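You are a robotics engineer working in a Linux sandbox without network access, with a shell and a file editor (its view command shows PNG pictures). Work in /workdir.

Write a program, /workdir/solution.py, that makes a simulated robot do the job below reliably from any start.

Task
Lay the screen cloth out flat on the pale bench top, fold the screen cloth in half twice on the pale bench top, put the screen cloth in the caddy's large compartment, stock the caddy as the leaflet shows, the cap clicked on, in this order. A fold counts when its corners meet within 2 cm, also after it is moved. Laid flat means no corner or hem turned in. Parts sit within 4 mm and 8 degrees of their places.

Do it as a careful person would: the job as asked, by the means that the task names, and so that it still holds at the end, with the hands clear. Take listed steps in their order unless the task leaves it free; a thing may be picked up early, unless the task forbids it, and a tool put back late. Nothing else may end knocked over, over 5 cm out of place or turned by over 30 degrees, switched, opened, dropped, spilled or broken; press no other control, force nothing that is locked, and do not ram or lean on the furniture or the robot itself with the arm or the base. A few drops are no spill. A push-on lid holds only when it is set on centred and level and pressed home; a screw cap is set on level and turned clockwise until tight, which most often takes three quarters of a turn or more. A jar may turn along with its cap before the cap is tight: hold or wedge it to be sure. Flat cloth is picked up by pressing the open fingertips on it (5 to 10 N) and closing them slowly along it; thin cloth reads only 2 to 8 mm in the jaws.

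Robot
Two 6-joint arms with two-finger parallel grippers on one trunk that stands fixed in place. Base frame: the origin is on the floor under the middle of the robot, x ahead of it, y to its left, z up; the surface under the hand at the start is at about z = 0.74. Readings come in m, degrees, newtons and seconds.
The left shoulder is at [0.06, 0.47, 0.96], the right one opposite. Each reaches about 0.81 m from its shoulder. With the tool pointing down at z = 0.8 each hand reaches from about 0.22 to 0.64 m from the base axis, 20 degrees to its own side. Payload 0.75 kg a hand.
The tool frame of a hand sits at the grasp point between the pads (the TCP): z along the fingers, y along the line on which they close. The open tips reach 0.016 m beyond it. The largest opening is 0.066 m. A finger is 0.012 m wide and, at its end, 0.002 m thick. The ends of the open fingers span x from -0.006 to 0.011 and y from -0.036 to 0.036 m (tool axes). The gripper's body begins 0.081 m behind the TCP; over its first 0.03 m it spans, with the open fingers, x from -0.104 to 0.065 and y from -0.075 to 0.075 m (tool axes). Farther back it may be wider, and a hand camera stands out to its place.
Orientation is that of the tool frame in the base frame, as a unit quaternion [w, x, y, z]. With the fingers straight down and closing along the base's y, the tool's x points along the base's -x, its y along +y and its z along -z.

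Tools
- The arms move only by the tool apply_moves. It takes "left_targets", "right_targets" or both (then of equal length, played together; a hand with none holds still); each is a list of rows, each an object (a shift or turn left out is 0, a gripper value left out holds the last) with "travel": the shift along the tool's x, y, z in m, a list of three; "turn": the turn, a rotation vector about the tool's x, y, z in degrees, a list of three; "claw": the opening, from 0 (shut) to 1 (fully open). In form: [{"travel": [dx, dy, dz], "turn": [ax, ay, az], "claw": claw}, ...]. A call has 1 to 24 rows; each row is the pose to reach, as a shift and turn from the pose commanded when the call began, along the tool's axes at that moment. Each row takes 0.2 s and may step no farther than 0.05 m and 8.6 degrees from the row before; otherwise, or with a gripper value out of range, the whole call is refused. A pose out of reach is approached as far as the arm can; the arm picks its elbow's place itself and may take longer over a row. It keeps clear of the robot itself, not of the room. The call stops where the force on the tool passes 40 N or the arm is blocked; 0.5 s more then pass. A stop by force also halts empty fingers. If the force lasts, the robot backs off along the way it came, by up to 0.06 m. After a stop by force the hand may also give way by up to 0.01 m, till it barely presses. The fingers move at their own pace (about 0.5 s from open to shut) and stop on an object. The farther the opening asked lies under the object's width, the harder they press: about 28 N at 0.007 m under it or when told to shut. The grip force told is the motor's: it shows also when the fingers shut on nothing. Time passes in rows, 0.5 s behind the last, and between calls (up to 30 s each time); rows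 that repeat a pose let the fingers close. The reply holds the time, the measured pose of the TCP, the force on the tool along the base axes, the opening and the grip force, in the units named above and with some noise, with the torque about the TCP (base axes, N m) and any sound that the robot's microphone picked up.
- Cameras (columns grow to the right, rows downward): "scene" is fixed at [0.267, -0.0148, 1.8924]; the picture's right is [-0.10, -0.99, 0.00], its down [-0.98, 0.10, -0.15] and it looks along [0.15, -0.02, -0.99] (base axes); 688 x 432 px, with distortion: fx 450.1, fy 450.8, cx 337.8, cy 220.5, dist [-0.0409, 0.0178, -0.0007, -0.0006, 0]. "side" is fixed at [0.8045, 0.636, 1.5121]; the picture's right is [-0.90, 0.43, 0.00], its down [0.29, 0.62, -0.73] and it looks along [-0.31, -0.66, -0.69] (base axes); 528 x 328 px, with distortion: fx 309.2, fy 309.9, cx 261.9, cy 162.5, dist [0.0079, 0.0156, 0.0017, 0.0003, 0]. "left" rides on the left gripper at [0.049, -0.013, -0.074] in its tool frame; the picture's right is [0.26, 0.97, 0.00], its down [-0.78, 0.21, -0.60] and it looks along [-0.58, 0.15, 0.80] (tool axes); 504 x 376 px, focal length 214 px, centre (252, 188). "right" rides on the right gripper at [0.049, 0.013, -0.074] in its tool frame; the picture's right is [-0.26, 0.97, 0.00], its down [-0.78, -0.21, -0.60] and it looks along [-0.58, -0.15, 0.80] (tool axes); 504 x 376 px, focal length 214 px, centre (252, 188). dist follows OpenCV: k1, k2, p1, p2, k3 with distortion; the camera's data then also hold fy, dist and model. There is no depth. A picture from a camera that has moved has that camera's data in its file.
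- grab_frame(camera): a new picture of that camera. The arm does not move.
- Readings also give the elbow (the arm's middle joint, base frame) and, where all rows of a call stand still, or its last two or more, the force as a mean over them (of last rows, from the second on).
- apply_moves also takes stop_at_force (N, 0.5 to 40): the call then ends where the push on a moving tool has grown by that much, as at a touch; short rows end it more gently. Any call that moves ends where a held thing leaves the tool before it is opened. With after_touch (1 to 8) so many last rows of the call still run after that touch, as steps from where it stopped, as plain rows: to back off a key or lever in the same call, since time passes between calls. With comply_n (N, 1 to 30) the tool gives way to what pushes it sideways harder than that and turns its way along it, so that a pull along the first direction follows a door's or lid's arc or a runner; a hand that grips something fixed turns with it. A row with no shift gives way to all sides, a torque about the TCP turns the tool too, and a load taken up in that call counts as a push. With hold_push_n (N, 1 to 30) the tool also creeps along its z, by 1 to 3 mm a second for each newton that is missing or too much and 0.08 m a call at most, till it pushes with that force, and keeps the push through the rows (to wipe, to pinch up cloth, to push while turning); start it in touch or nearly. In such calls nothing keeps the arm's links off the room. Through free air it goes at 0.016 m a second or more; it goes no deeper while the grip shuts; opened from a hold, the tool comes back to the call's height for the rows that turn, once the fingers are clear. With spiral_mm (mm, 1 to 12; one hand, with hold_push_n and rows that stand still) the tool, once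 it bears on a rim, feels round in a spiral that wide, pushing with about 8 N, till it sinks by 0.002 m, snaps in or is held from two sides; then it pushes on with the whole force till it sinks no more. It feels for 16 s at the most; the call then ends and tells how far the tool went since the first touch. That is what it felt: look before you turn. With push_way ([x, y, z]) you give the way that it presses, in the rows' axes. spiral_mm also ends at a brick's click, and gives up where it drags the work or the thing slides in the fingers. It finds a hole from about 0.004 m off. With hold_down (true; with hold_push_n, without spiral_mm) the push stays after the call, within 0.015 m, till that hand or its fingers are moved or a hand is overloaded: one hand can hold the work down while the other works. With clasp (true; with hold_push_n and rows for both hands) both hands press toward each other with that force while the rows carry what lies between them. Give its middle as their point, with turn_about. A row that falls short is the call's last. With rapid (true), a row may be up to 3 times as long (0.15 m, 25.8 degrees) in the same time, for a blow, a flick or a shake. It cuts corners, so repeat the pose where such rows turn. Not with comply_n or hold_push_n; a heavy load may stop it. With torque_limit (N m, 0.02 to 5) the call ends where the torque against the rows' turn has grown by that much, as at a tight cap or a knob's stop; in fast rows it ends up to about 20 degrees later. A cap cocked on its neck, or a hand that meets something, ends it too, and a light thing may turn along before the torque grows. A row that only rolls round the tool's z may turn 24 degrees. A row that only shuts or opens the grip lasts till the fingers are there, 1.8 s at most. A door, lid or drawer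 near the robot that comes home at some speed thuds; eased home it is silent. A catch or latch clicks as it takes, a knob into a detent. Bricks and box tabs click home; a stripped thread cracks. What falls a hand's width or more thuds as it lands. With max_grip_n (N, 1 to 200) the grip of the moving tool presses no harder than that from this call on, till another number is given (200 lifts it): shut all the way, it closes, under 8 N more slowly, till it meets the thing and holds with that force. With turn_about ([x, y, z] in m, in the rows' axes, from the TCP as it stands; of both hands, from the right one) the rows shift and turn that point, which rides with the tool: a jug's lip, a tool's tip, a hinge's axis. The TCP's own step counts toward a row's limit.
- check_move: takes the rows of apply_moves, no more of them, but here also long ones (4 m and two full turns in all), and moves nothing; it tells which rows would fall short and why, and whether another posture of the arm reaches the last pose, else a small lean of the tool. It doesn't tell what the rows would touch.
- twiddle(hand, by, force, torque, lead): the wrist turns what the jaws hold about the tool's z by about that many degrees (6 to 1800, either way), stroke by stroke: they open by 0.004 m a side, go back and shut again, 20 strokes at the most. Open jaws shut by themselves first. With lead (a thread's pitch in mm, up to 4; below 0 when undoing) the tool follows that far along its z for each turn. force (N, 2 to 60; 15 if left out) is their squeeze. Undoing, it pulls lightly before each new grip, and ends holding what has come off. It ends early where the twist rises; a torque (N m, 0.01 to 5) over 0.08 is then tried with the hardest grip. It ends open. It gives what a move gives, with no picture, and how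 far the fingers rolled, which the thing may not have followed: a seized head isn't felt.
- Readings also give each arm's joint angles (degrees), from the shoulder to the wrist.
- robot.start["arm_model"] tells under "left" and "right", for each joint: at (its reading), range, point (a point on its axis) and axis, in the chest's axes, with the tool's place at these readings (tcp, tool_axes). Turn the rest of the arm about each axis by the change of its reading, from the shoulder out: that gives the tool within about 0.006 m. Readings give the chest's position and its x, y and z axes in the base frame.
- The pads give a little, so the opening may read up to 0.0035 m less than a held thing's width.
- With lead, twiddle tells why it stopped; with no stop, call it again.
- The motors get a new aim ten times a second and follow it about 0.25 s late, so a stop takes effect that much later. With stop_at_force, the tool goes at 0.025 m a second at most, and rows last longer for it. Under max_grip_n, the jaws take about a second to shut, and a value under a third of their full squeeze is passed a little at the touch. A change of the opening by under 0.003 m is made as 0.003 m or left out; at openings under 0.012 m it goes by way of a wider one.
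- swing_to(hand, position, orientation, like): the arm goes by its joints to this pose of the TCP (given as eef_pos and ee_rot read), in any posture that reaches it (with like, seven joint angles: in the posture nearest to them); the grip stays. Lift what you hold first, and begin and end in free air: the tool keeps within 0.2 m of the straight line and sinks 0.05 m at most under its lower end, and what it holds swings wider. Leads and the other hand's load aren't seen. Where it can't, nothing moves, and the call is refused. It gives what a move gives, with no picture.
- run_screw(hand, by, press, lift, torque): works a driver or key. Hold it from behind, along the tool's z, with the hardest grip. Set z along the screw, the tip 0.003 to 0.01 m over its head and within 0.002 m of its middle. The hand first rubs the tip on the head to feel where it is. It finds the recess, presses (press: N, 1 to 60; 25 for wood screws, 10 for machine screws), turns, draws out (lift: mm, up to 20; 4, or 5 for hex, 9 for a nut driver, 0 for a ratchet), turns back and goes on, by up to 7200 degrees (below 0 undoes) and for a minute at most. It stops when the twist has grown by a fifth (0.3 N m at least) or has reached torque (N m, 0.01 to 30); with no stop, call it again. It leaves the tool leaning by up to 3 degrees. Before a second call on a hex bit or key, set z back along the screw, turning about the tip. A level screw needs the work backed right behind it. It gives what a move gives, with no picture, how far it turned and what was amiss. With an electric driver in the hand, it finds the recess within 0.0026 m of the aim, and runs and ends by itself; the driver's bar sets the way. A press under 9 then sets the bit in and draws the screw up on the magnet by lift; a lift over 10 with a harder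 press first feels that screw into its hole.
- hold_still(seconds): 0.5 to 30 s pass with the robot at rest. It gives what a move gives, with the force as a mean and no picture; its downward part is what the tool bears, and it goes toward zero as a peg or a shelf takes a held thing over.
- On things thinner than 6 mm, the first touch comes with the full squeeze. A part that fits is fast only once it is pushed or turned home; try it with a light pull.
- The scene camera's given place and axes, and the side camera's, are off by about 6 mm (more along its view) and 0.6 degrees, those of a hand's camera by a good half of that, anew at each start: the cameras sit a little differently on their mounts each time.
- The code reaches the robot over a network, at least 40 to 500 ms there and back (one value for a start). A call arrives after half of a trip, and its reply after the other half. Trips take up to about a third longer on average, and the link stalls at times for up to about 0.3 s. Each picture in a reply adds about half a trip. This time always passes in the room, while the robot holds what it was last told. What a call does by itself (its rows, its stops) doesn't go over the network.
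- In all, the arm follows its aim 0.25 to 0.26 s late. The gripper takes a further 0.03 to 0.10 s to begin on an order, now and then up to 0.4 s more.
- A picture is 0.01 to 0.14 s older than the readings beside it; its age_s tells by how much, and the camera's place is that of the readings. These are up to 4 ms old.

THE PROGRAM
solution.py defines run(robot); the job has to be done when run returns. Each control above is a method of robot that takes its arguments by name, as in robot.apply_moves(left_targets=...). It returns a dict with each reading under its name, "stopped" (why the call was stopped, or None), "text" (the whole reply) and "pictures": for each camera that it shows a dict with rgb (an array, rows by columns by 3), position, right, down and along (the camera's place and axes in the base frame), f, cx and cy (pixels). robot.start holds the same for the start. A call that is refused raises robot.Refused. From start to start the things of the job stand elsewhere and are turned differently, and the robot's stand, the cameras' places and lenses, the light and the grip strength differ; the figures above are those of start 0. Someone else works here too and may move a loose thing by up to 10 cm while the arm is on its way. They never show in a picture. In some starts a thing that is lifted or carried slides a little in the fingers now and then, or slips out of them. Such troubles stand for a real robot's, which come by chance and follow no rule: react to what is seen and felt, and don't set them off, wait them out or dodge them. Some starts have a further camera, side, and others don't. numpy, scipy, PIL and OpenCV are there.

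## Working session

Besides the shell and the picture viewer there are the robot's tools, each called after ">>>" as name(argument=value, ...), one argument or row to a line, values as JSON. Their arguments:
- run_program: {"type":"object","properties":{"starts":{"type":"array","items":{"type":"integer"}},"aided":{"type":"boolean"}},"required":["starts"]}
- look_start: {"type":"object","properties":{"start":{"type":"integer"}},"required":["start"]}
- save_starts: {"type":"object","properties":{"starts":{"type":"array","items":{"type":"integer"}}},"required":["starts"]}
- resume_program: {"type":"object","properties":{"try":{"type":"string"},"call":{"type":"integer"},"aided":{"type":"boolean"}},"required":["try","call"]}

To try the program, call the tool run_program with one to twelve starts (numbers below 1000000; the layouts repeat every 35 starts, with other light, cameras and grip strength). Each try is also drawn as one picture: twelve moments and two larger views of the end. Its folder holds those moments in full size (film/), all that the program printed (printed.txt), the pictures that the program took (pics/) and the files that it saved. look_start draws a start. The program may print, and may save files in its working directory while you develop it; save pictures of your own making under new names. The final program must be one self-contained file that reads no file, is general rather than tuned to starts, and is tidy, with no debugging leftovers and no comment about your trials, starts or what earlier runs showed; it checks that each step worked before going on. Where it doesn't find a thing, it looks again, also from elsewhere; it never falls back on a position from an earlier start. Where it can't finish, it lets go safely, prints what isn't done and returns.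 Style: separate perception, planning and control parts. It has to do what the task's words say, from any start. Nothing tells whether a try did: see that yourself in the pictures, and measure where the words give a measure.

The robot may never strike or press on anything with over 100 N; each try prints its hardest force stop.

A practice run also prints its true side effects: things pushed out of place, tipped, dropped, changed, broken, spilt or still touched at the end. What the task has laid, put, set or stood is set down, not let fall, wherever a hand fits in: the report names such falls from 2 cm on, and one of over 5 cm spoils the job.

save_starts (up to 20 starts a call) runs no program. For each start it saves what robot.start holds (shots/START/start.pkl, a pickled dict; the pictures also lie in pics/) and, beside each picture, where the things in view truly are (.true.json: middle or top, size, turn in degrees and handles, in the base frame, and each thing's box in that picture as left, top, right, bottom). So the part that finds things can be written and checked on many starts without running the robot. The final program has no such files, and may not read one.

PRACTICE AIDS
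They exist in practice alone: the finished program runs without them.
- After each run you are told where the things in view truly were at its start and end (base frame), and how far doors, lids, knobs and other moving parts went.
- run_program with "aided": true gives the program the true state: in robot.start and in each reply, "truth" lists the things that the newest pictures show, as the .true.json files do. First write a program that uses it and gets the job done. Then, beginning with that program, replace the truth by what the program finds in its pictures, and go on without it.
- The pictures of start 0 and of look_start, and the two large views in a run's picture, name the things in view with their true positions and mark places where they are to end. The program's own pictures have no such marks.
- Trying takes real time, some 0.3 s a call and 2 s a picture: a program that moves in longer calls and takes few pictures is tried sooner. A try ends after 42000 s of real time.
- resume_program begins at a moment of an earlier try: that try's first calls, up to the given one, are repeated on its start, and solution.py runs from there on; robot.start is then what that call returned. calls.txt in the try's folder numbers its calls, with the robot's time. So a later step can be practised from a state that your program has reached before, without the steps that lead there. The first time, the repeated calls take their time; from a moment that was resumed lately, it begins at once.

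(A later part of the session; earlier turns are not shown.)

```bash
cd /workdir/src; sed -n 1,60p 23_things_view.py; sed -n 175,262p 23_things_view.py
```

```text
# ======================================================================================
# Perception: rigid things, found by drawing them into the picture where they fit best
# ======================================================================================

PALETTE = {     # tints, as tints() gives them
    "wood": [(0, 0, 0), (0.01, 0.02, -0.3)],
    "cloth": [(0.02, 0.5, -0.05), (0.02, 0.3, -0.05), (0.04, 0.55, -0.5)],
    "tray": [(-0.35, -0.09, -0.1), (-0.28, -0.13, 0.05), (-0.3, -0.05, -0.7)],
    "grey": [(-0.15, -0.31, -0.4), (-0.12, -0.25, -0.52), (-0.17, -0.34, -1.0), (-0.11, -0.25, -1.2)],
    "white": [(-0.11, -0.24, 0.15), (-0.1, -0.2, -0.12)],
    "blue": [(-0.45, -0.42, -0.45), (-0.7, -0.52, -0.15), (-0.42, -0.45, 0.0), (-0.3, -0.39, 0.1)],
    "green": [(-0.6, 0.2, -0.12), (-0.45, 0.13, -0.05), (-0.36, 0.03, 0.08), (-0.55, 0.17, -0.6)],
    "red": [(0.88, -0.08, -1.0), (0.65, -0.08, -0.8)],
    "orange": [(0.12, 0.25, -0.5)],
    "dark": [(0.02, -0.14, -0.42), (0.02, -0.12, -0.8), (0.0, -0.15, -1.4)]}
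TINT_WEIGHTS = np.array([1.0, 1.0, 0.3], np.float32)
CIRCLE = np.array([direction(angle) for angle in range(0, 360, 15)])


def colour_match(view, colour):
    """From 1 where a pixel has this colour to -1 where it has another; 0 where the fingers are in the way."""
    if "distances" not in view.cache:
        tint = tints(view).astype(np.float32)
        view.cache["distances"] = {name: np.min([length((tint - np.float32(shade)) * TINT_WEIGHTS) for shade in shades], 0)
                                   for name, shades in PALETTE.items()}
    if colour not in view.cache:
        distances = view.cache["distances"]
        other = np.min([distance for name, distance in distances.items() if name != colour], 0)
        match = np.clip(2 * (other - distances[colour]) / (other + distances[colour] + 1e-6), -1, 1)
        view.cache[colour] = np.where(view.hidden, 0, match).astype(np.float32)
    return view.cache[colour]


def finger_mask(view, mount, opening):
    """The pixels that a hand's own fingers cover."""
    mask = np.zeros(view.rgb.shape[:2], np.uint8)
    for sign in (-1, 1):
        points = [[x, sign * y, 0.0148 - rise] for rise in (0, 0.03, 0.07)
                  for x in (-0.0011 - 0.18 * rise, 0.0087 + 0.21 * rise) for y in (opening / 2, opening / 2 + 0.0021 + 0.41 * rise)]
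        cv2.fillConvexPoly(mask, cv2.convexHull(view.project(np.array(points), mount).astype(np.int32)), 1)
    return grow(mask, 3)


def drawing(view, pieces, zoom):
    """Convex pieces (points, colour) as the camera would see them: their numbers from 1 on, and the top left pixel."""
    outlines = [view.project(points).clip(-60, max(view.rgb.shape) + 60) for points, _ in pieces]
    low, high = np.floor(np.vstack(outlines).min(0)) - 1, np.vstack(outlines).max(0) + 2
    labels = np.zeros(((high - low)[::-1] * zoom).astype(int), np.uint8)
    for i in np.argsort([-length(points.mean(0) - view.pose.place) for points, _ in pieces]):
        cv2.fillConvexPoly(labels, cv2.convexHull(((outlines[i] - low) * zoom * 16).astype(np.int32)), int(i) + 1, 8, 4)
    return labels, low


def agreement(view, pieces):
    """How many more pixels speak for the pieces than against them, and how many they cover."""
    size = np.ptp(view.project(np.vstack([points for points, _ in pieces])), axis=0).max()
    zoom = float(np.clip(200 / (size + 1), 0.4, 4).round(1))
    labels, low = drawing(view, pieces, zoom)
        level = (eye - self.foot) @ self.axis
        towards = eye - self.at(level)
        frame = np.array([unit(towards), np.cross(self.axis, unit(towards))])
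        spoke = lambda angle: np.stack([np.cos(angle), np.sin(angle)], -1) @ frame
        points, ways = [], []
        for (low, near), (high, far) in np.delete(self.part.profile.reshape(-1, 2, 2), self.part.soft, 0):
            slope, heights = (far - near) / (high - low), np.arange(low + 0.001, high, 0.002)
            grazing = (near + slope * (level - low)) / length(towards)
            for angle in (np.arccos(grazing), -np.arccos(grazing)) if abs(grazing) < 1 else ():
                points.append(self.at(heights) + np.outer(near + slope * (heights - low), spoke(angle)))
                ways.append(np.tile(self.axis + slope * spoke(angle), (len(heights), 1)))
        for height, radius in self.part.rings:
            angles = np.arange(0, 2 * np.pi, 0.0015 / radius)
            points.append(self.at(height) + radius * spoke(angles))
            ways.append(spoke(angles + np.pi / 2))
        points, ways = np.vstack(points), np.vstack(ways)
        rays = points[:, None] + unit(eye - points)[:, None] * np.geomspace(0.001, 0.1, 12)[:, None] - self.foot
        heights = rays @ self.axis
        within = np.interp(heights, *self.part.profile.T, left=0, right=0) - length(rays - heights[..., None] * self.axis)
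        shown = (within < 0.0002).all(1)
        return points[shown], ways[shown]

    def scored(self, view):
        total, covered = agreement(view, self.pieces())
        self.score = total / max(covered, 30)
        return self


def resting(part, middle, floor, bearing=None):
    """A part with its middle over a place: standing, or lying with its top towards the bearing."""
    axis = UP if bearing is None else rot_z(bearing) @ rot_y(part.lying_tilt) @ UP
    lowest = (part.profile @ [axis[2], -length(axis[:2])]).min()
    return Sighting(part, at_height(middle[:2] - axis[:2] * part.height / 2, floor - lowest), axis)


def fit_resting(view, guess, floor):
    count = 2 if guess.standing else 3
    place = lambda x: resting(guess.part, x[:2], floor, *x[2:])
    best = climb(lambda x: agreement(view, place(x).pieces())[0], [*guess.middle[:2], heading(guess.axis)][:count],
                 [0.004, 0.004, 10][:count])
    return place(best).scored(view)


def shown_edges(view, sighting, above=0.0):
    """The pixels and normals of a part's edges in a picture, from some height up, and the weight of those not shown."""
    points, ways = sighting.edges(view.pose.place)
    pixels = view.project(points)
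    shown = view.inside(pixels, 2) & (sample(view.hidden, pixels) == 0) & (points[:, 2] > above)
    return pixels[shown], normals_of(pixels[shown], view.project(points[shown] + 0.0005 * ways[shown])), 0.1 * (~shown).sum()


def crispness(view, sighting, scale, above=0.0, fewest=10):
    """From 0 to 1: how clearly the picture has the part's edges, within scale pixels. Too few edges count as missing."""
    if ("logs", scale) not in view.cache:
        view.cache["logs", scale] = log_colours(view.rgb, 0.7 * scale) * np.float32([1.5, 1.5, 1.0])
    pixels, normals, unseen = shown_edges(view, sighting, above)
    if not len(pixels):
        return 0.0
    one, other = remap(view.cache["logs", scale], np.float32([pixels + scale * normals, pixels - scale * normals]))
    contrast = length(one - other)
    return float((contrast / (contrast + 0.15)).sum() / max(len(pixels) + unseen, fewest))


def fit_edges(view, moved, steps, starts, above=0.0):
    """The sighting, of all that moved gives for values of about the size of steps, whose edges and colours show best."""
    steps, fewest = np.array(steps), max(0.9 * len(shown_edges(view, moved(starts[0]), above)[0]), 10)
    merit = lambda x, scale: crispness(view, moved(x), scale, above, fewest) - 0.006 * np.log1p((x / steps) ** 2).sum()
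    with_colour = lambda x, scale: merit(x, scale) + 0.2 * moved(x).scored(view).score
    starts = starts[:1] + [x for rank in (merit, with_colour) for x in sorted(starts[1:], key=lambda x: -rank(x, 3))[:3]]
    fits = [climb(lambda x: merit(x, 1), climb(lambda x: merit(x, 3), start, steps, 1), steps / 2, 1) for start in starts]
    best = moved(max(fits, key=lambda x: with_colour(x, 1)))
    return replace(best, score=crispness(view, best, 1, above, fewest))


def fit_held(view, guess, hand, again=True):
    """A part between the pads: it may have slid, turned about the line on which they close, or tipped a little across it."""
    def moved(x):
        turn = turn_matrix(np.radians(x[3] * hand.axes[:, 1] + x[4] * np.cross(hand.axes[:, 1], guess.axis)))
        return Sighting(guess.part, hand.place + turn @ (guess.foot - hand.place + hand.axes @ x[:3]), turn @ guess.axis)

    slides = [np.r_[-slide / 1000 * UP @ hand.axes, turn, tip] for slide in (*range(0, 41, 4), -4, -8, -12, -16)
              for turn in (0, -5, 5, -11, 11, -18, 18, -27, 27) for tip in ([0] if slide > 5 or guess.part.soft else (0, -3.5, 3.5))]
    seen = fit_edges(view.unmasked(), moved, [0.002, 0.001, 0.002, 2, 0.7 if guess.part.soft else 1.5], slides)
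    if again and length(seen.foot - guess.foot) > 0.006:
        return fit_held(view, seen, hand, again=False)
    return replace(seen, axis=guess.axis) if seen.axis @ guess.axis > np.cos(np.radians(3)) else seen
```

```bash
cd /workdir/src; sed -n 76,130p 23_things_view.py; sed -n 112,160p 24_bench.py; cat 52_part_skills.py; ls -d ../runs/*/log.txt | wc -l; grep -h "in_seat" ../runs/*/log.txt | grep brush | sed 's/.*brush//' | awk '{print $7, $5, $1,$2,$3,$(NF-2),$NF}' | sort -n | head -40 | paste - -
```

```text
        start = start + steps * minimize(lambda x: -score(start + steps * x), simplex[0], method="Nelder-Mead",
                                         options={"initial_simplex": simplex, "xatol": 0.04, "fatol": np.inf}).x
    return start


@dataclass(frozen=True)
class Part:
    """A part that is round about its axis. Bands are (height, radius, height, radius) in mm, and a colour."""
    name: str
    bands: tuple
    telltales: tuple              # the bands whose colours give it away
    grip_height: float
    grip_width: float
    crisp: float                  # how clearly its edges show at the least when it is in its place
    lying_tilt: float = 90.0
    leans: tuple = (0, 12, 22, 30, 38, 45, 52)          # the angles to its axis at which the fingers may come
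    soft: tuple = ()              # the bands that give in a grip

    @property
    def height(self):
        return self.bands[-1][2] / 1000

    @property
    def profile(self):
        return np.array([band[:4] for band in self.bands]).reshape(-1, 2) / 1000

    @property
    def rings(self):
        """The heights and radii at which it ends, steps in or out, or changes colour."""
        rings = [self.bands[0][:2], self.bands[-1][2:4]]
        for below, above in zip(self.bands, self.bands[1:]):
            if abs(below[3] - above[1]) > 0.9:
                rings += [below[2:4], above[:2]]
            elif below[4] != above[4]:
                rings.append(above[:2])
        return np.array(rings) / 1000


BOTTLE = Part("screen cleaner", ((0, 17.6, 23, 18, None), (23, 18, 76.6, 18, "blue"), (76.6, 18, 86, 18, "white"),
                                 (86, 18, 90.5, 14.2, "white"), (90.5, 11.2, 103, 11.2, "white"),
                                 (103, 6.6, 118, 6.5, "white")), (1, 4), 0.064, 0.036, 0.42)
CAP = Part("pump cap", ((0, 13, 31, 13, "blue"),), (0,), 0.022, 0.027, 0.64)
BRUSH = Part("dusting brush", ((0, 8, 12, 8, None), (12, 8, 64.3, 8, "orange"), (64.3, 8.3, 79.2, 8.3, None),
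                               (79.2, 7.5, 104, 12, "dark"), (104, 12, 112, 8.6, "dark")), (1, 4), 0.058, 0.016, 0.53, 88,
             (38, 45, 52))
TUBE = Part("swab tube", ((0, 13, 34, 13, "white"), (34, 13, 74, 13, "green"), (74, 13, 78.7, 13, None),
                          (78.7, 13.4, 90, 13.4, "green")), (3,), 0.07, 0.027, 0.58)
BULB = Part("air bulb", ((0, 15, 18.4, 15, "red"), (18.4, 15, 33, 22.5, "red"), (33, 22.5, 46, 25, "red"),
                         (46, 25, 62, 20.5, "red"), (62, 20.5, 78, 7.5, "red"), (78, 5.4, 122, 1.8, "dark")),
            (3,), 0.051, 0.05, 0.58, 78, soft=(1, 2, 3))
PARTS = (BOTTLE, CAP, BRUSH, TUBE, BULB)


@dataclass
class Sighting:
                and (self.work_area().beside(sighting.middle) < 0 or near_cloth(sighting))]

    def note_caddy(self, caddy):
        self.caddy = replace(caddy, yaw=wrap(caddy.yaw, 180))

    def update_boxes(self, view, only_missing=False):
        """Look for the caddy and the tray. The slim brush is too faint from afar, but its ring is on the tray."""
        tray, caddy = find_box(view, TRAY, "tray", self.floor_at), find_box(view, CADDY, "grey", self.floor_at)
        is_news = lambda seen, known: seen and (not known or not only_missing and length(seen.middle - known.middle) > 0.012)
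        if is_news(caddy, self.caddy):
            self.note_caddy(caddy)
        if is_news(tray, self.tray):
            if not self.tray or BRUSH in self.loose and length(self.loose[BRUSH].foot[:2] - self.tray.middle) < 0.02:
                self.loose[BRUSH] = resting(BRUSH, tray.middle, BENCH_Z + LINING)
            self.tray = tray

    def update(self, scene):
        """Take in a picture of the scene camera."""
        self.update_boxes(scene)
        self.scene, self.cloth = scene, see_cloth(scene, self.floor_at)
        wanted = [part for part in PARTS if part is not BRUSH and part not in self.seated]
        self.loose.update(find_parts(self.without_seated(scene), self.floor_at, wanted, self.loose, least=0.2))

    def update_from_hand(self, view, part):
        """Look for a part in a picture of a hand's camera."""
        wanted = [other for other in ([BOTTLE] if part is CAP else []) + [part] if other not in self.seated]
        found = find_parts(self.without_seated(view), self.floor_at, wanted, self.loose, least=0.33)
        for q, f in found.items(): log('hand sees', q.name, mm(f.foot), 'tilt %.0f col %.2f crisp %.2f' % (f.tilt, f.score, crispness(view, f, 2)), true_part(RIG[0], q))  #D
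        self.loose.update(found)
        return found.get(part)

    def fixtures(self):
        """The robot's trunk, the leaflet that leans away at the back, the wall on the right, and the leads."""
        back = [Solid(self.place(depth + 0.3, BENCH_WIDTH / 2), BENCH_Z + top, half=(0.3, BENCH_WIDTH / 2))
                for depth, top in ((0.475, 0.07), (0.51, 0.15), (0.55, 0.3))]
        return TRUNK + back + [Solid(self.place(0.3, BENCH_WIDTH + 0.3), 2.0, half=(1.0, 0.3)),
                               Solid(self.place(0.45, 1.15), BENCH_Z + 0.012, half=(0.21, 0.07))]

    def caddy_solids(self):
        caddy = self.caddy
        return caddy.hollow(BENCH_Z + LINING) + [Solid(caddy.place((0.0655, 0)), caddy.top, 0.0015, (0, caddy.half[1]), caddy.yaw)] + [
            Solid(caddy.place(place), BENCH_Z + height, radius + 0.001) for place, height, radius in SOCKETS.values()]

    def standing(self, without=()):
        sightings = [sighting for sighting in (*self.loose.values(), *map(self.seat, self.seated)) if sighting.part not in without]
        return [solid for sighting in sightings for solid in sighting.solids()]

    def solids(self, without=()):
        return self.fixtures() + self.tray.hollow(BENCH_Z + LINING) + self.caddy_solids() + self.standing(without)


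# ======================================================================================
# Control: taking, carrying and seating parts
# ======================================================================================

PART_GRIP = 16                    # N: enough to carry and seat a part, and gentle on the cap and the bulb
NUDGES = [(-0.7, 0), (-3, 0), (-1, 2), (-1, -2), (1.8, 0),      # mm away from the shoulder and across, to find a hole
          (1, 3), (1, -3), (-4, 3), (-4, -3)]


class Handler:
    """One hand's work on one part, from the first look to letting go."""

    def __init__(self, rig, bench, part, plan):
        self.rig, self.bench, self.part, self.plan = rig, bench, part, plan
        self.side, self.arm = plan.side, rig.arms[plan.side]
        self.grip = self.held = self.view = None          # the part is at self.held with the hand at self.grip
        self.crispest = 0.5                               # how clearly it has shown there at best

    def pose_for(self, foot):
        return pose_to_put(self.grip, self.held, Sighting(self.part, foot, UP), self.plan.put_yaw)

    @property
    def foot(self):
        return self.held.carried(self.grip, self.arm.pose).foot

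    def check_hold(self):
        if self.arm.width < self.part.grip_width * 0.6 or "left the" in (self.rig.reply["stopped"] or ""):
            self.held = None
            raise Mishap(f"the {self.part.name} is not in the fingers")

    def go(self, path):
        stopped = self.rig.play({self.side: path})["stopped"]
        self.check_hold()
        if stopped or length(self.arm.pose.tip - self.arm.goal.tip) > 0.025:
            self.rig.resume(self.side)
            raise Mishap(f"the hand fell short: {stopped}")

    def go_to(self, pose, speed=0.08):
        self.go(straight(self.arm.goal, pose, speed))

    def take(self):
        """Look once more from close by, then grip the part."""
        rig, plan, expected = self.rig, self.plan, self.bench.loose[self.part]
        rig.fetch(self.side, drawn_back(grasp_pose(expected, plan.take_yaw, plan.lean)), FULL_OPENING)
        seen = self.bench.update_from_hand(rig.look(self.side), self.part)
        log('take', self.part.name, plan.side, plan.lean, plan.take_yaw, plan.put_yaw, 'seen', seen and (mm(seen.foot), round(seen.tilt), round(float(seen.score), 2)), true_part(rig, self.part))  #D
        if seen is None:
            del self.bench.loose[self.part]
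            raise Mishap(f"the {self.part.name} is not where it was")
        if length(seen.middle - expected.middle) > 0.012 or seen.axis @ expected.axis < 0.96:
            raise Mishap(f"the {self.part.name} has moved")
        pose = grasp_pose(seen, plan.take_yaw, plan.lean)
        if rig.move(self.side, drawn_back(pose), pose, speed=0.12, opening=wide_opening(self.part))["stopped"]:
            raise Mishap(f"the hand met something on its way to the {self.part.name}")
        rig.settle(self.side)
        if length(self.arm.pose.tip - pose.tip) > 0.004:
            raise Mishap(f"the hand does not get to the {self.part.name}")
        across = self.arm.pose.axes[:, 1]
        self.grip, self.held = self.arm.pose, replace(seen, foot=seen.foot + across * ((self.arm.pose.place - seen.middle) @ across))
        rig.grip({self.side: 0.0}, rows=1, max_grip_n=PART_GRIP)
        log('gripped', self.arm.width, true_part(rig, self.part))  #D
        self.check_hold()
        del self.bench.loose[self.part]

    def lift(self):
        """Raise the part to carrying height, upright."""
        if self.held.standing:
            self.go_to(self.arm.goal.shifted(UP * (CARRY_Z - self.held.foot[2])))
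        else:
            self.go(self.checked(raising_path(self.arm.errors, self.grip, self.held, self.bench.solids())))
        self.inspect()
        if self.foot[2] < CARRY_Z - 0.006:
            self.go_to(self.arm.goal.shifted(UP * (CARRY_Z - self.foot[2])))
            self.inspect()

    def checked(self, path):
        if path is None:
            raise Mishap(f"there is no way to carry the {self.part.name}")
        return path

    def inspect(self):
        """See how the part sits in the fingers now, and give the picture without it."""
        self.view, hand = self.rig.look(self.side), self.arm.pose
        guess = self.held.carried(self.grip, hand)
        keep(self.view, 'held', self)  #D
        seen = fit_held(self.view, guess, hand)
        log('inspect', 'shift', mm(hand.local(seen.foot) - hand.local(guess.foot)), 'tilt %.1f' % seen.tilt, 'score %.2f' % seen.score, 'foot', mm(seen.foot), 'w', self.arm.width, true_part(self.rig, self.part))  #D
        shot(self.view, 'held', seen.pieces())  #D
        if seen.score < 0.8 * self.crispest:
            raise Mishap(f"the {self.part.name} sits badly in the fingers")
        self.grip, self.held, self.crispest = hand, seen, max(seen.score, self.crispest)
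        return hide(self.view, seen, margin=4)

    def carry(self, pose):
        hand = self.arm.goal
        self.go(self.checked(carry_path(self.arm.errors, hand, self.held.carried(self.grip, hand), pose, self.bench.solids())))

    def lower(self, deepest):
        """Go down by small steps till the hand lags behind because the part bears on something."""
        for _ in range(int(deepest / 0.003)):
            if self.arm.pose.tip[2] - self.arm.goal.tip[2] > 0.0015:
                break
            self.go_to(self.arm.goal.shifted(-UP * 0.003), speed=0.02)

    def let_go(self):
        self.rig.grip({self.side: narrow_opening(self.part)}, rows=3)
        self.held = None
        self.rig.withdraw(self.side)

    def set_down(self, foot):
        """Stand the part on the bench, and see that it stays up."""
        self.carry(self.pose_for(at_height(foot, CARRY_Z)))
        self.inspect()
        self.go_to(self.pose_for(foot + UP * 0.016))
        self.inspect()
        self.rig.ease_down(self.side, self.pose_for(foot + UP * 0.004))
        self.go_to(self.pose_for(foot - UP * 0.002), speed=0.02)
        self.lower(0.012)
        log('down', mm(self.arm.pose.tip - self.arm.goal.tip), self.arm.force, true_part(self.rig, self.part))  #D
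        self.bench.loose[self.part] = resting(self.part, foot, foot[2])
        self.let_go()
        self.bench.update_from_hand(self.rig.look(self.side), self.part)
        log('set', mm(foot), true_part(self.rig, self.part))  #D

    def stand_up(self):
        self.lift()
        self.set_down(self.plan.goal.foot)

    def lay_down(self):
        """Take a lying part to where it can be stood up."""
        pose = grasp_pose(self.plan.goal, self.plan.put_yaw, self.plan.lean)
        self.go_to(self.arm.goal.shifted(UP * 0.045))
        self.carry(pose.shifted(UP * 0.045))
        self.go_to(pose, speed=0.05)
        self.bench.loose[self.part] = self.plan.goal
        self.let_go()

    def find_socket(self):
        """Bring the part beside its socket and see where the middle of its rim is."""
        bench = self.bench
        above = self.pose_for(at_height(bench.seat(self.part).foot, OVER_CADDY_Z))
        self.carry(peeping_pose(self.arm.errors, bench, self.grip, self.held, self.view, above, bench.solids()))
        view = bench.without_seated(self.inspect())
        caddy, shine = fit_sockets(view, bench.caddy, self.part, [part for part in SOCKETS if part not in bench.seated])
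        log('socket', mm(caddy.middle - bench.caddy.middle), 'shine %.2f' % shine, 'share %.2f' % rim_in_view(view, caddy, self.part).mean(), mm(caddy.place(SOCKETS[self.part][0])))  #D
        shot(view, 'socket', [(rim_points(caddy, self.part), None)])  #D
        if shine < 0.1:
            raise Mishap(f"the socket of the {self.part.name} cannot be seen")
        bench.note_caddy(caddy)
        return rim_points(caddy, self.part).mean(0)

    def find_collar(self):
        """Bring the cap over the bottle and see where the middle of the bottle's collar is."""
        bottle = self.bench.seat(BOTTLE)
        beside = bottle.at(BOTTLE.height + 0.016) + 0.06 * unit(at_height(self.foot - bottle.foot, 0))
        if self.foot[2] < bottle.at(COLLAR)[2]:
            self.carry(self.pose_for(at_height(beside, OVER_CADDY_Z + 0.04)))
            self.go_to(self.pose_for(beside))
        self.go_to(self.pose_for(bottle.at(BOTTLE.height + 0.016)))
        seen = fit_seated(self.inspect(), bottle, CADDY.top)
        log('bottle', mm(seen.at(COLLAR)), '%.2f tilt %.1f' % (seen.score, seen.tilt), true_part(self.rig, BOTTLE))  #D
        shot(self.view, 'bottle', seen.pieces())  #D
        if seen.score < 0.4:
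            raise Mishap(f"the {BOTTLE.name} cannot be seen in its socket")
        self.go_to(self.pose_for(seen.at(BOTTLE.height + 0.008)))
        return seen.at(COLLAR)

    def gets_down(self, rim, depth):
        """Lower the part's foot so far below a rim; False if the hand lags behind."""
        self.go_to(self.pose_for(rim - UP * depth), speed=0.03)
        log('sunk', depth, mm(self.foot - rim), self.arm.force, true_part(self.rig, self.part))  #D
        return self.foot[2] < rim[2] - depth + min(depth / 2, 0.006)

    def sink(self, find_hole, depths):
        """Lower the part's foot into a hole by stages, trying round about if it bears on the rim."""
        for nudge in NUDGES:
            hole = find_hole()
            aim = hole + rot_z(heading(hole - SHOULDER[self.side])) @ at_height(nudge, 0) / 1000
            aim += at_height(0.0015 * self.arm.goal.axes[:, 2], 0)       # seen aslant, the foot seems too far ahead
            self.go_to(self.pose_for(aim + UP * 0.015))
            self.inspect()
            self.rig.ease_down(self.side, self.pose_for(aim + UP * 0.003))
            log('above', mm(self.foot - hole), true_part(self.rig, self.part))  #D
            if all(self.gets_down(aim, depth) for depth in depths):
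                return
            self.go_to(self.pose_for(aim + UP * 0.022))
        raise Mishap(f"the {self.part.name} does not go in")

    def seat(self):
        """Stand the part in its socket."""
        self.lift()
        self.sink(self.find_socket, (0.009, 0.015, SOCKETS[self.part][1] - LINING + 0.001))
        self.let_go()

    def put_on_bottle(self):
        """Set the cap on the bottle's collar."""
        self.lift()
        self.sink(self.find_collar, [0.009])
        self.go_to(self.arm.goal.shifted(-UP * 0.003), speed=0.03)
        self.let_go()


def press_cap(rig, top):
    """Press on the top of the cap with the right hand's shut fingers; True if it clicks."""
    arm, radial = rig.arms["right"], heading(top - SHOULDER["right"])
    pose = reaching(arm.errors, top + at_height(0.005 * direction(radial), 0.0), radial, tilt=6)
    push = -UP - at_height(0.35 * direction(radial), 0)             # the soft arm gives outwards
    rig.fetch("right", pose.shifted(UP * 0.04), 0.0)
    rig.move("right", pose.shifted(UP * 0.016))
    rig.ease_down("right", pose.shifted(UP * 0.004))
    rig.move("right", pose, speed=0.02)
    idle = arm.force[2]
    for depth in np.arange(0.01, 0.085, 0.008):
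        stopped = rig.move("right", pose.shifted(push * depth), speed=0.03)["stopped"]
        log('press', round(depth, 3), mm(arm.pose.tip - pose.tip), arm.force, true_part(rig, CAP))  #D
        if stopped or "snap" in rig.heard or abs(arm.force[2] - idle) > 30 or length(arm.pose.tip - pose.tip) > 0.009:
            break
    rig.move("right", pose, pose.shifted(UP * 0.02), speed=0.05)
    rig.withdraw("right")
    return "snap" in rig.heard
167
0.38 2.0 [-2.7, -2.4, -0.6] 744.0 0)	0.56 0.5 [0.6, -1.6, 0.1] 744.0 0)
0.57 0.1 [-0.5, 0.5, -0.4] 744.0 0)	0.58 0.2 [0.0, 0.1, -0.2] 744.0 0)
0.58 0.3 [1.4, 0.3, 0.0] 744.0 0)	0.58 0.8 [-1.6, -0.3, -0.9] 744.0 0)
0.59 0.0 [0.5, 0.1, -0.2] 744.0 0)	0.59 0.1 [0.3, 0.7, 0.1] 744.0 0)
0.59 0.2 [-0.0, 0.2, -0.1] 744.0 0)	0.59 0.2 [-0.2, 0.4, -0.2] 744.0 0)
0.59 0.2 [0.2, 1.0, 0.1] 744.0 0)	0.59 0.4 [0.1, 1.7, 0.2] 744.0 0)
0.60 0.3 [0.8, 1.3, 0.3] 744.0 0)	0.60 0.4 [0.8, 0.9, 0.0] 744.0 0)
0.60 0.4 [1.3, 2.2, -0.1] 744.0 0)	0.60 0.7 [-0.1, -0.7, -0.4] 744.0 0)
0.61 0.1 [0.0, 0.4, 0.2] 744.0 0)	0.61 0.1 [0.1, 0.6, 0.7] 744.0 0)
0.61 0.2 [-0.2, -1.2, 0.8] 744.0 0)	0.61 0.2 [-1.1, 0.1, -0.3] 744.0 0)
0.61 0.2 [0.2, 0.9, 0.2] 744.0 0)	0.61 0.2 [0.5, 0.3, -0.2] 744.0 0)
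0.61 0.3 [0.7, 0.8, 0.0] 744.0 0)	0.61 0.4 [-1.3, 0.0, -3.0] 744.0 1)
0.61 0.5 [1.2, 1.0, 0.2] 744.0 0)	0.61 0.6 [-0.5, -0.0, 0.0] 744.0 0)
0.62 0.3 [-0.1, 0.3, -0.0] 744.0 0)	0.63 0.1 [2.4, 3.0, 0.2] 744.0 0)
0.71 0.3 [1.1, -0.0, 0.1] 744.0 1)	
```

```bash
cd /workdir; cp -r src src_ctx27; cat src/62_part_jobs.py; cat src/24_bench.py; cat src/70_run.py
```

```text
# ======================================================================================
# The job: clearing room and stocking the caddy
# ======================================================================================

STOCKING_ORDER = (BOTTLE, CAP, BRUSH, TUBE, BULB)
SEARCH_POSES = [("left", 5, 0.33), ("left", 5, 0.5), ("left", 35, 0.5), ("left", 45, 0.34),
                ("right", 55, 0.4), ("right", 35, 0.5), ("right", 5, 0.42), ("right", -15, 0.3)]


def survey(rig, bench):
    """Look at the whole bench with the arms out of the way."""
    rig.stow(*SIDES)
    bench.update(rig.look("scene", 2))


def hand_views(rig, z=0.97):
    """Pictures of the bench from the hands' cameras, one at a time."""
    for side, azimuth, reach in SEARCH_POSES:
        rig.fetch(side, polar_pose(side, azimuth, reach, z), FULL_OPENING)
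        yield rig.look(side)


def find_bench(rig, scene):
    """The bench with the caddy and the tray on it; what the scene camera does not show, the hands' cameras look for."""
    bench, views = Bench(scene), hand_views(rig, 1.05)
    while not (bench.caddy and bench.tray):
        view = next(views, None)
        if view is None:
            raise Trouble("the caddy and the tray cannot both be found")
        bench.update_boxes(view, only_missing=True)
        survey(rig, bench)
    return bench


def search(rig, bench, part):
    """If it is not known where a part is, look for it from above and then with the hands' cameras."""
    if part not in bench.loose:
        survey(rig, bench)
    return part in bench.loose or any(bench.update_from_hand(view, part) for view in hand_views(rig))


def locate(rig, bench, part):
    if not search(rig, bench, part):
        raise Trouble(f"the {part.name} cannot be found")
    return bench.loose[part]


def handle(rig, bench, part, plan, finish):
    """Take a part and finish with it as told. After a mishap, stand it somewhere if it is still held."""
    handler = Handler(rig, bench, part, plan)
    try:
        handler.take()
        finish(handler)
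        return True
    except Mishap as mishap:
        log('MISHAP', mishap)  #D
        bench.failed[part].append(plan)
        rescue(handler)
        return False


def rescue(handler):
    """Stand a held part on a free spot close by; failing that, lower it where it is."""
    errors, part = handler.arm.errors, handler.part
    with suppress(Mishap):
        if handler.held and handler.view:
            here = handler.held.carried(handler.grip, handler.arm.goal).foot
            handler.go_to(handler.arm.goal.shifted(UP * max(OVER_CADDY_Z - here[2], 0.035 * (part is CAP))))
            for spot in free_spots(handler.bench, part, [], lambda spots: length(spots - here[:2])):
                for _, yaw in grasps(errors, spot, handler.plan.lean, narrow_opening(part), handler.bench.solids()):
                    handler.plan = replace(handler.plan, put_yaw=yaw)
                    if can_turn(errors, handler.arm.goal, handler.pose_for(at_height(spot.foot, CARRY_Z))):
                        return handler.set_down(spot.foot)
    with suppress(Mishap):
        if handler.held:
            log('rescue lowers')  #D
            handler.lower(handler.arm.pose.tip[2] - BENCH_Z)
    handler.let_go()


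def shift_part(rig, bench, part, keep_out, cost):
    """Bring a part to the cheapest free spot that a hand can reach; False if there is no way."""
    plan = plan_shift(rig.errors, bench, locate(rig, bench, part), keep_out, cost)
    if plan:
        handle(rig, bench, part, plan, Handler.stand_up if plan.goal.standing else Handler.lay_down)
    return plan is not None


def make_way(rig, bench, part, keep_out):
    """Move the nearest neighbour of a part that no hand can get at."""
    here = bench.loose[part].middle[:2]
    apart = {other: length(sighting.middle[:2] - here) for other, sighting in bench.loose.items() if other is not part}
    return any(shift_part(rig, bench, other, keep_out + [Solid(here, 0, radius=0.17)], lambda spots: length(spots - here))
               for other in sorted(apart, key=lambda other: (other is BRUSH, apart[other])) if apart[other] < 0.16)


def clear_room(rig, bench):
    """Stand the parts aside that are in the way of the work on the cloth. One that the cloth covers has to wait."""
    left_out, patience = [], {part: min(len(plans) + 2, 12) for part, plans in bench.failed.items()}
    for _ in range(12):
        survey(rig, bench)
        in_way = [part for part in bench.in_the_way() if part not in left_out and len(bench.failed[part]) < patience[part]]
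        if not in_way:
            break
        part = max(in_way, key=lambda part: bench.loose[part].middle[1])
        here, keep_out = bench.loose[part].middle[:2], [bench.work_area(0.09)]
        no_nearer = [Solid(here - [0, 1], 0, half=(1, 1.05))]
        if not (shift_part(rig, bench, part, keep_out, lambda spots: length(spots - here) - spots[:, 1])
                or shift_part(rig, bench, part, no_nearer, lambda spots: length(spots - SHOULDER["left"][:2]))):
            left_out.append(part)


def stock_part(rig, bench, part):
    """Put one part in its place, by way of the middle of the bench if the right hand cannot reach it."""
    relay = lambda spots: length(spots - [bench.corner[0] + 0.14, -0.06])
    for _ in range(12):
        survey(rig, bench)
        sighting, rig.heard = locate(rig, bench, part), ""
        plan = sighting.standing and plan_transfer(rig.errors["right"], bench, sighting, [bench.seat(part)], bench.failed[part])
        if plan and plan.cost < 8:
            if handle(rig, bench, part, plan, Handler.put_on_bottle if part is CAP else Handler.seat):
                seen = bench.in_seat(rig.look("right"), part)
                if seen:
                    if part is CAP:
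                        click_cap(rig, seen)
                    return bench.seated.append(part)
        elif not shift_part(rig, bench, part, [], relay) and not make_way(rig, bench, part, []):
            raise Trouble(f"no hand can get at the {part.name}")
    raise Trouble(f"the {part.name} could not be put in its place")


def click_cap(rig, cap):
    if "snap" not in rig.heard and not any(press_cap(rig, cap.at(CAP.height)) for _ in range(3)):
        raise Trouble("the cap does not click on")


def still_seated(rig, bench, part):
    """Look at a part in the caddy from above, from up to three sides."""
    place = bench.seat(part).foot[:2]
    for turn in (0, -35, 35):
        yaw = heading(place - SHOULDER["right"][:2]) + turn
        pose = reaching(rig.arms["right"].errors, at_height(place - 0.01 * direction(yaw), SAFE_Z), yaw)
        if pose:
            rig.fetch("right", pose, FULL_OPENING)
            if bench.in_seat(rig.look("right"), part):
                return True
    return False


def stock_caddy(rig, bench):
    """Put all the parts in their places, then see that they are all still there."""
    for _ in range(3):
        for part in STOCKING_ORDER:
            if part not in bench.seated:
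                stock_part(rig, bench, part)
                log('STOCKED', part.name)  #D
        for part in STOCKING_ORDER[::-1]:
            under_cap = part is BOTTLE and CAP in bench.seated
            if not under_cap and not still_seated(rig, bench, part):
                bench.seated.remove(part)
        if len(bench.seated) == len(STOCKING_ORDER):
            return
    raise Trouble("the parts do not stay in their places")


# ======================================================================================
# Perception: the caddy's sockets, and what is known of the bench
# ======================================================================================

BENCH_WIDTH, WIDTH_IN_USE = 1.24, 1.06      # leads lie along the right end
LINING = 0.004                    # the floors of the tray and the caddy lie this high above the bench
TRAY = Solid(np.zeros(2), BENCH_Z + 0.018, half=(0.04, 0.125))
CADDY = Solid(np.zeros(2), BENCH_Z + 0.036, half=(0.14, 0.106))
COMPARTMENT = Solid(np.array([-0.036, 0.0]), BENCH_Z + LINING, half=(0.1, 0.101))
SOCKETS = {     # from left to right as the leaflet has them: place in the caddy, height and middle radius of the rim
    BOTTLE: ((0.103, 0.0762), 0.0357, 0.021), BRUSH: ((0.103, 0.0282), 0.0357, 0.0103),
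    TUBE: ((0.103, -0.0148), 0.0357, 0.0155), BULB: ((0.103, -0.072), 0.0252, 0.0175)}
TRUNK = [Solid(np.zeros(2), 0.843, half=(0.16, 0.284)), Solid(np.zeros(2), 0.808, half=(0.189, 0.5)),
         *(Solid(SHOULDER[side][:2], 0.885, 0.121) for side in SIDES)]      # what the arms keep clear of by themselves
COLLAR = 0.103                    # the height on the bottle of the collar over which the cap goes
CAP_SEAT = 0.0925                 # the height on the bottle of the cap's lower edge when it is on


def rim_points(caddy, part, wider=0.0):
    place, height, radius = SOCKETS[part]
    circle = np.array([direction(angle) for angle in range(0, 360, 8)])
    return at_height(caddy.place(place) + (radius + wider) * circle, BENCH_Z + height + caddy.top - CADDY.top)


def rim_in_view(view, caddy, part):
    """Which points of a socket's rim the picture shows."""
    pixels = view.project(rim_points(caddy, part))
    return view.inside(pixels, 3) & (sample(view.hidden, pixels) == 0)


def fit_sockets(view, caddy, part, empty):
    """The caddy moved to where the empty sockets' rims shine, one of them best; and how clearly that one shows.
    Where several rims are in view, their spacing also tells how far below the camera they are."""
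    shade, middle = np.log(blur(view.rgb.mean(2), 0.6) + 4), rim_points(caddy, part).mean(0)
    slope = (middle - view.pose.place)[:2] / (middle - view.pose.place)[2]

    def moved(x, y, rise=0.0, turn=0.0):
        place = middle[:2] + [x, y] + rise * slope + rot_z(turn)[:2, :2] @ (caddy.middle - middle[:2])
        return replace(caddy, middle=place, top=caddy.top + rise, yaw=caddy.yaw + turn)

    def shine(box, which):
        hole, inner, outer, beside = (sample(shade, view.project(rim_points(box, which, wider)))
                                      for wider in (-0.0022, -0.0008, 0.0008, 0.0022))
        steps = (inner - hole).clip(-0.1, 0.3) + (outer - beside).clip(-0.1, 0.3)
        return (steps * rim_in_view(view, box, which)).mean()

    all_shine = lambda x: sum(shine(moved(*x), which) for which in [part, *empty])
    fit = max(itertools.product(np.arange(-0.015, 0.0151, 0.0015), repeat=2), key=all_shine)
    fit = climb(lambda x: shine(moved(*x), part), fit, [0.001, 0.001])
    if sum(rim_in_view(view, moved(*fit), which).mean() > 0.6 for which in empty) > 1:
        rises = np.arange(-0.006, 0.0061, 0.002) + CADDY.top - caddy.top
        fit = climb(all_shine, max(([*fit, rise, turn] for rise in rises for turn in (-1, 0, 1)), key=all_shine), [0.0005, 0.0005, 0.001, 0.5])
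    return moved(*fit), shine(moved(*fit), part)


class Bench:
    """What is known of the bench top and the things on it."""

    def __init__(self, scene):
        self.corner = find_bench_corner(scene)
        self.scene = self.tray = self.caddy = self.cloth = None
        self.fold_faces = None                              # the direction from the cloth's middle to its last fold
        self.fold_leeway = 0.0                              # by how much the measures of the folded cloth may be too large
        self.top_rise = self.tip_spread = 0.0               # of its corners: how high the top one stands, how far they lie apart
        self.berth = 0.045                                  # how far the parts are kept from the cloth
        self.loose, self.seated = {}, []
        self.failed = {part: [] for part in PARTS}          # the ways to handle each part that have not worked
        self.update(scene)

    def place(self, back, right):
        """The point so far behind the bench's front edge and so far from its left edge."""
        return self.corner + [back, -right]

    def floor_at(self, places):
        """The height on which a part would rest; 0 off the part of the bench that is in use."""
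        places = np.asarray(places)[..., :2]
        in_use = (abs(places - self.place(0.23, WIDTH_IN_USE / 2)) < [0.23, WIDTH_IN_USE / 2]).all(-1)
        lined = sum(box.beside(places) < 0 for box in (self.tray, self.caddy) if box)
        return in_use * (BENCH_Z + LINING * lined)

    def compartment(self):
        return replace(COMPARTMENT, middle=self.caddy.place(COMPARTMENT.middle), yaw=self.caddy.yaw)

    def seat(self, part):
        """The part in its place in the caddy."""
        foot = at_height(self.caddy.place(SOCKETS[BOTTLE if part is CAP else part][0]), BENCH_Z + LINING + self.caddy.top - CADDY.top)
        return Sighting(part, foot + (part is CAP) * CAP_SEAT * UP, UP)

    def without_seated(self, view, but=None):
        for part in self.seated:
            view = view if part is but else hide(view, self.seat(part), margin=4)
        return view

    def in_seat(self, view, part):
        """The part, if a picture from close by shows it in its place."""
        seat = self.seat(part)
        seen = fit_seated(self.without_seated(view, but=part) if part is not CAP else view, seat, CADDY.top)
        log('in_seat', part.name, mm(seen.middle - seat.middle), 'tilt %.1f score %.2f' % (seen.tilt, seen.score), true_part(RIG[0], part))  #D
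        shot(view, 'seat', seen.pieces())  #D
        return seen if seen.score > part.crisp and length(seen.middle - seat.middle) < 0.007 and seen.tilt < 7 else None

    def work_area(self, margin=0.0):
        """The part of the bench that the work on the cloth needs."""
        return Solid(self.place(0.25, 0.68), 0, margin, (0.3, 0.34))

    def in_the_way(self):
        """The loose parts that stand in the work area or by the cloth."""
        near_cloth = lambda sighting: self.cloth is not None and self.cloth.depth(sighting.balls()).max() > -self.berth
        return [part for part, sighting in self.loose.items() if (part is not BRUSH or not self.tray.beside(sighting.foot) < 0)
                and (self.work_area().beside(sighting.middle) < 0 or near_cloth(sighting))]

    def note_caddy(self, caddy):
        self.caddy = replace(caddy, yaw=wrap(caddy.yaw, 180))

    def update_boxes(self, view, only_missing=False):
        """Look for the caddy and the tray. The slim brush is too faint from afar, but its ring is on the tray."""
        tray, caddy = find_box(view, TRAY, "tray", self.floor_at), find_box(view, CADDY, "grey", self.floor_at)
        is_news = lambda seen, known: seen and (not known or not only_missing and length(seen.middle - known.middle) > 0.012)
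        if is_news(caddy, self.caddy):
            self.note_caddy(caddy)
        if is_news(tray, self.tray):
            if not self.tray or BRUSH in self.loose and length(self.loose[BRUSH].foot[:2] - self.tray.middle) < 0.02:
                self.loose[BRUSH] = resting(BRUSH, tray.middle, BENCH_Z + LINING)
            self.tray = tray

    def update(self, scene):
        """Take in a picture of the scene camera."""
        self.update_boxes(scene)
        self.scene, self.cloth = scene, see_cloth(scene, self.floor_at)
        wanted = [part for part in PARTS if part is not BRUSH and part not in self.seated]
        self.loose.update(find_parts(self.without_seated(scene), self.floor_at, wanted, self.loose, least=0.2))

    def update_from_hand(self, view, part):
        """Look for a part in a picture of a hand's camera."""
        wanted = [other for other in ([BOTTLE] if part is CAP else []) + [part] if other not in self.seated]
        found = find_parts(self.without_seated(view), self.floor_at, wanted, self.loose, least=0.33)
        for q, f in found.items(): log('hand sees', q.name, mm(f.foot), 'tilt %.0f col %.2f crisp %.2f' % (f.tilt, f.score, crispness(view, f, 2)), true_part(RIG[0], q))  #D
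        self.loose.update(found)
        return found.get(part)

    def fixtures(self):
        """The robot's trunk, the leaflet that leans away at the back, the wall on the right, and the leads."""
        back = [Solid(self.place(depth + 0.3, BENCH_WIDTH / 2), BENCH_Z + top, half=(0.3, BENCH_WIDTH / 2))
                for depth, top in ((0.475, 0.07), (0.51, 0.15), (0.55, 0.3))]
        return TRUNK + back + [Solid(self.place(0.3, BENCH_WIDTH + 0.3), 2.0, half=(1.0, 0.3)),
                               Solid(self.place(0.45, 1.15), BENCH_Z + 0.012, half=(0.21, 0.07))]

    def caddy_solids(self):
        caddy = self.caddy
        return caddy.hollow(BENCH_Z + LINING) + [Solid(caddy.place((0.0655, 0)), caddy.top, 0.0015, (0, caddy.half[1]), caddy.yaw)] + [
            Solid(caddy.place(place), BENCH_Z + height, radius + 0.001) for place, height, radius in SOCKETS.values()]

    def standing(self, without=()):
        sightings = [sighting for sighting in (*self.loose.values(), *map(self.seat, self.seated)) if sighting.part not in without]
        return [solid for sighting in sightings for solid in sighting.solids()]

    def solids(self, without=()):
        return self.fixtures() + self.tray.hollow(BENCH_Z + LINING) + self.caddy_solids() + self.standing(without)


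# ======================================================================================
# The job: from start to end
# ======================================================================================

def still_to_do(bench, done):
    """What is not done, in words."""
    return ([name for name, _, _ in CLOTH_STEPS if name not in done]
            + [f"put the {part.name} in its place" for part in STOCKING_ORDER if not bench or part not in bench.seated])


def wind_down(rig, bench):
    """Set down whatever is still held and take the hands away."""
    try:
        if bench:
            put_down_anyhow(rig, bench)
        rig.stow(*SIDES)
    except Trouble as trouble:
        print(f"The hands could not be taken away: {trouble}.")


def run(robot):
    rig, bench, done = Rig(robot), None, []
    rig = begin(robot)  #D
    try:
        bench = find_bench(rig, get_ready(rig))
        checkpoint(rig, 'ready')  #D
        for part in PARTS:
            search(rig, bench, part)
        put_cloth_away(rig, bench, done)
        stock_caddy(rig, bench)
        look_at_cloth(rig, bench)
        if not lies_in_caddy(bench, leeway=0.006):
            done.pop()
    except Trouble as trouble:
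        log('TROUBLE', traceback.format_exc())  #D
        print(f"Stopped: {trouble}.")
        wind_down(rig, bench)
    left = still_to_do(bench, done)
    log('END', left, 'real %.0f' % (time.time() - T0))  #D
    print(f"Not done: {'; '.join(left)}." if left else "The job is done.")
```

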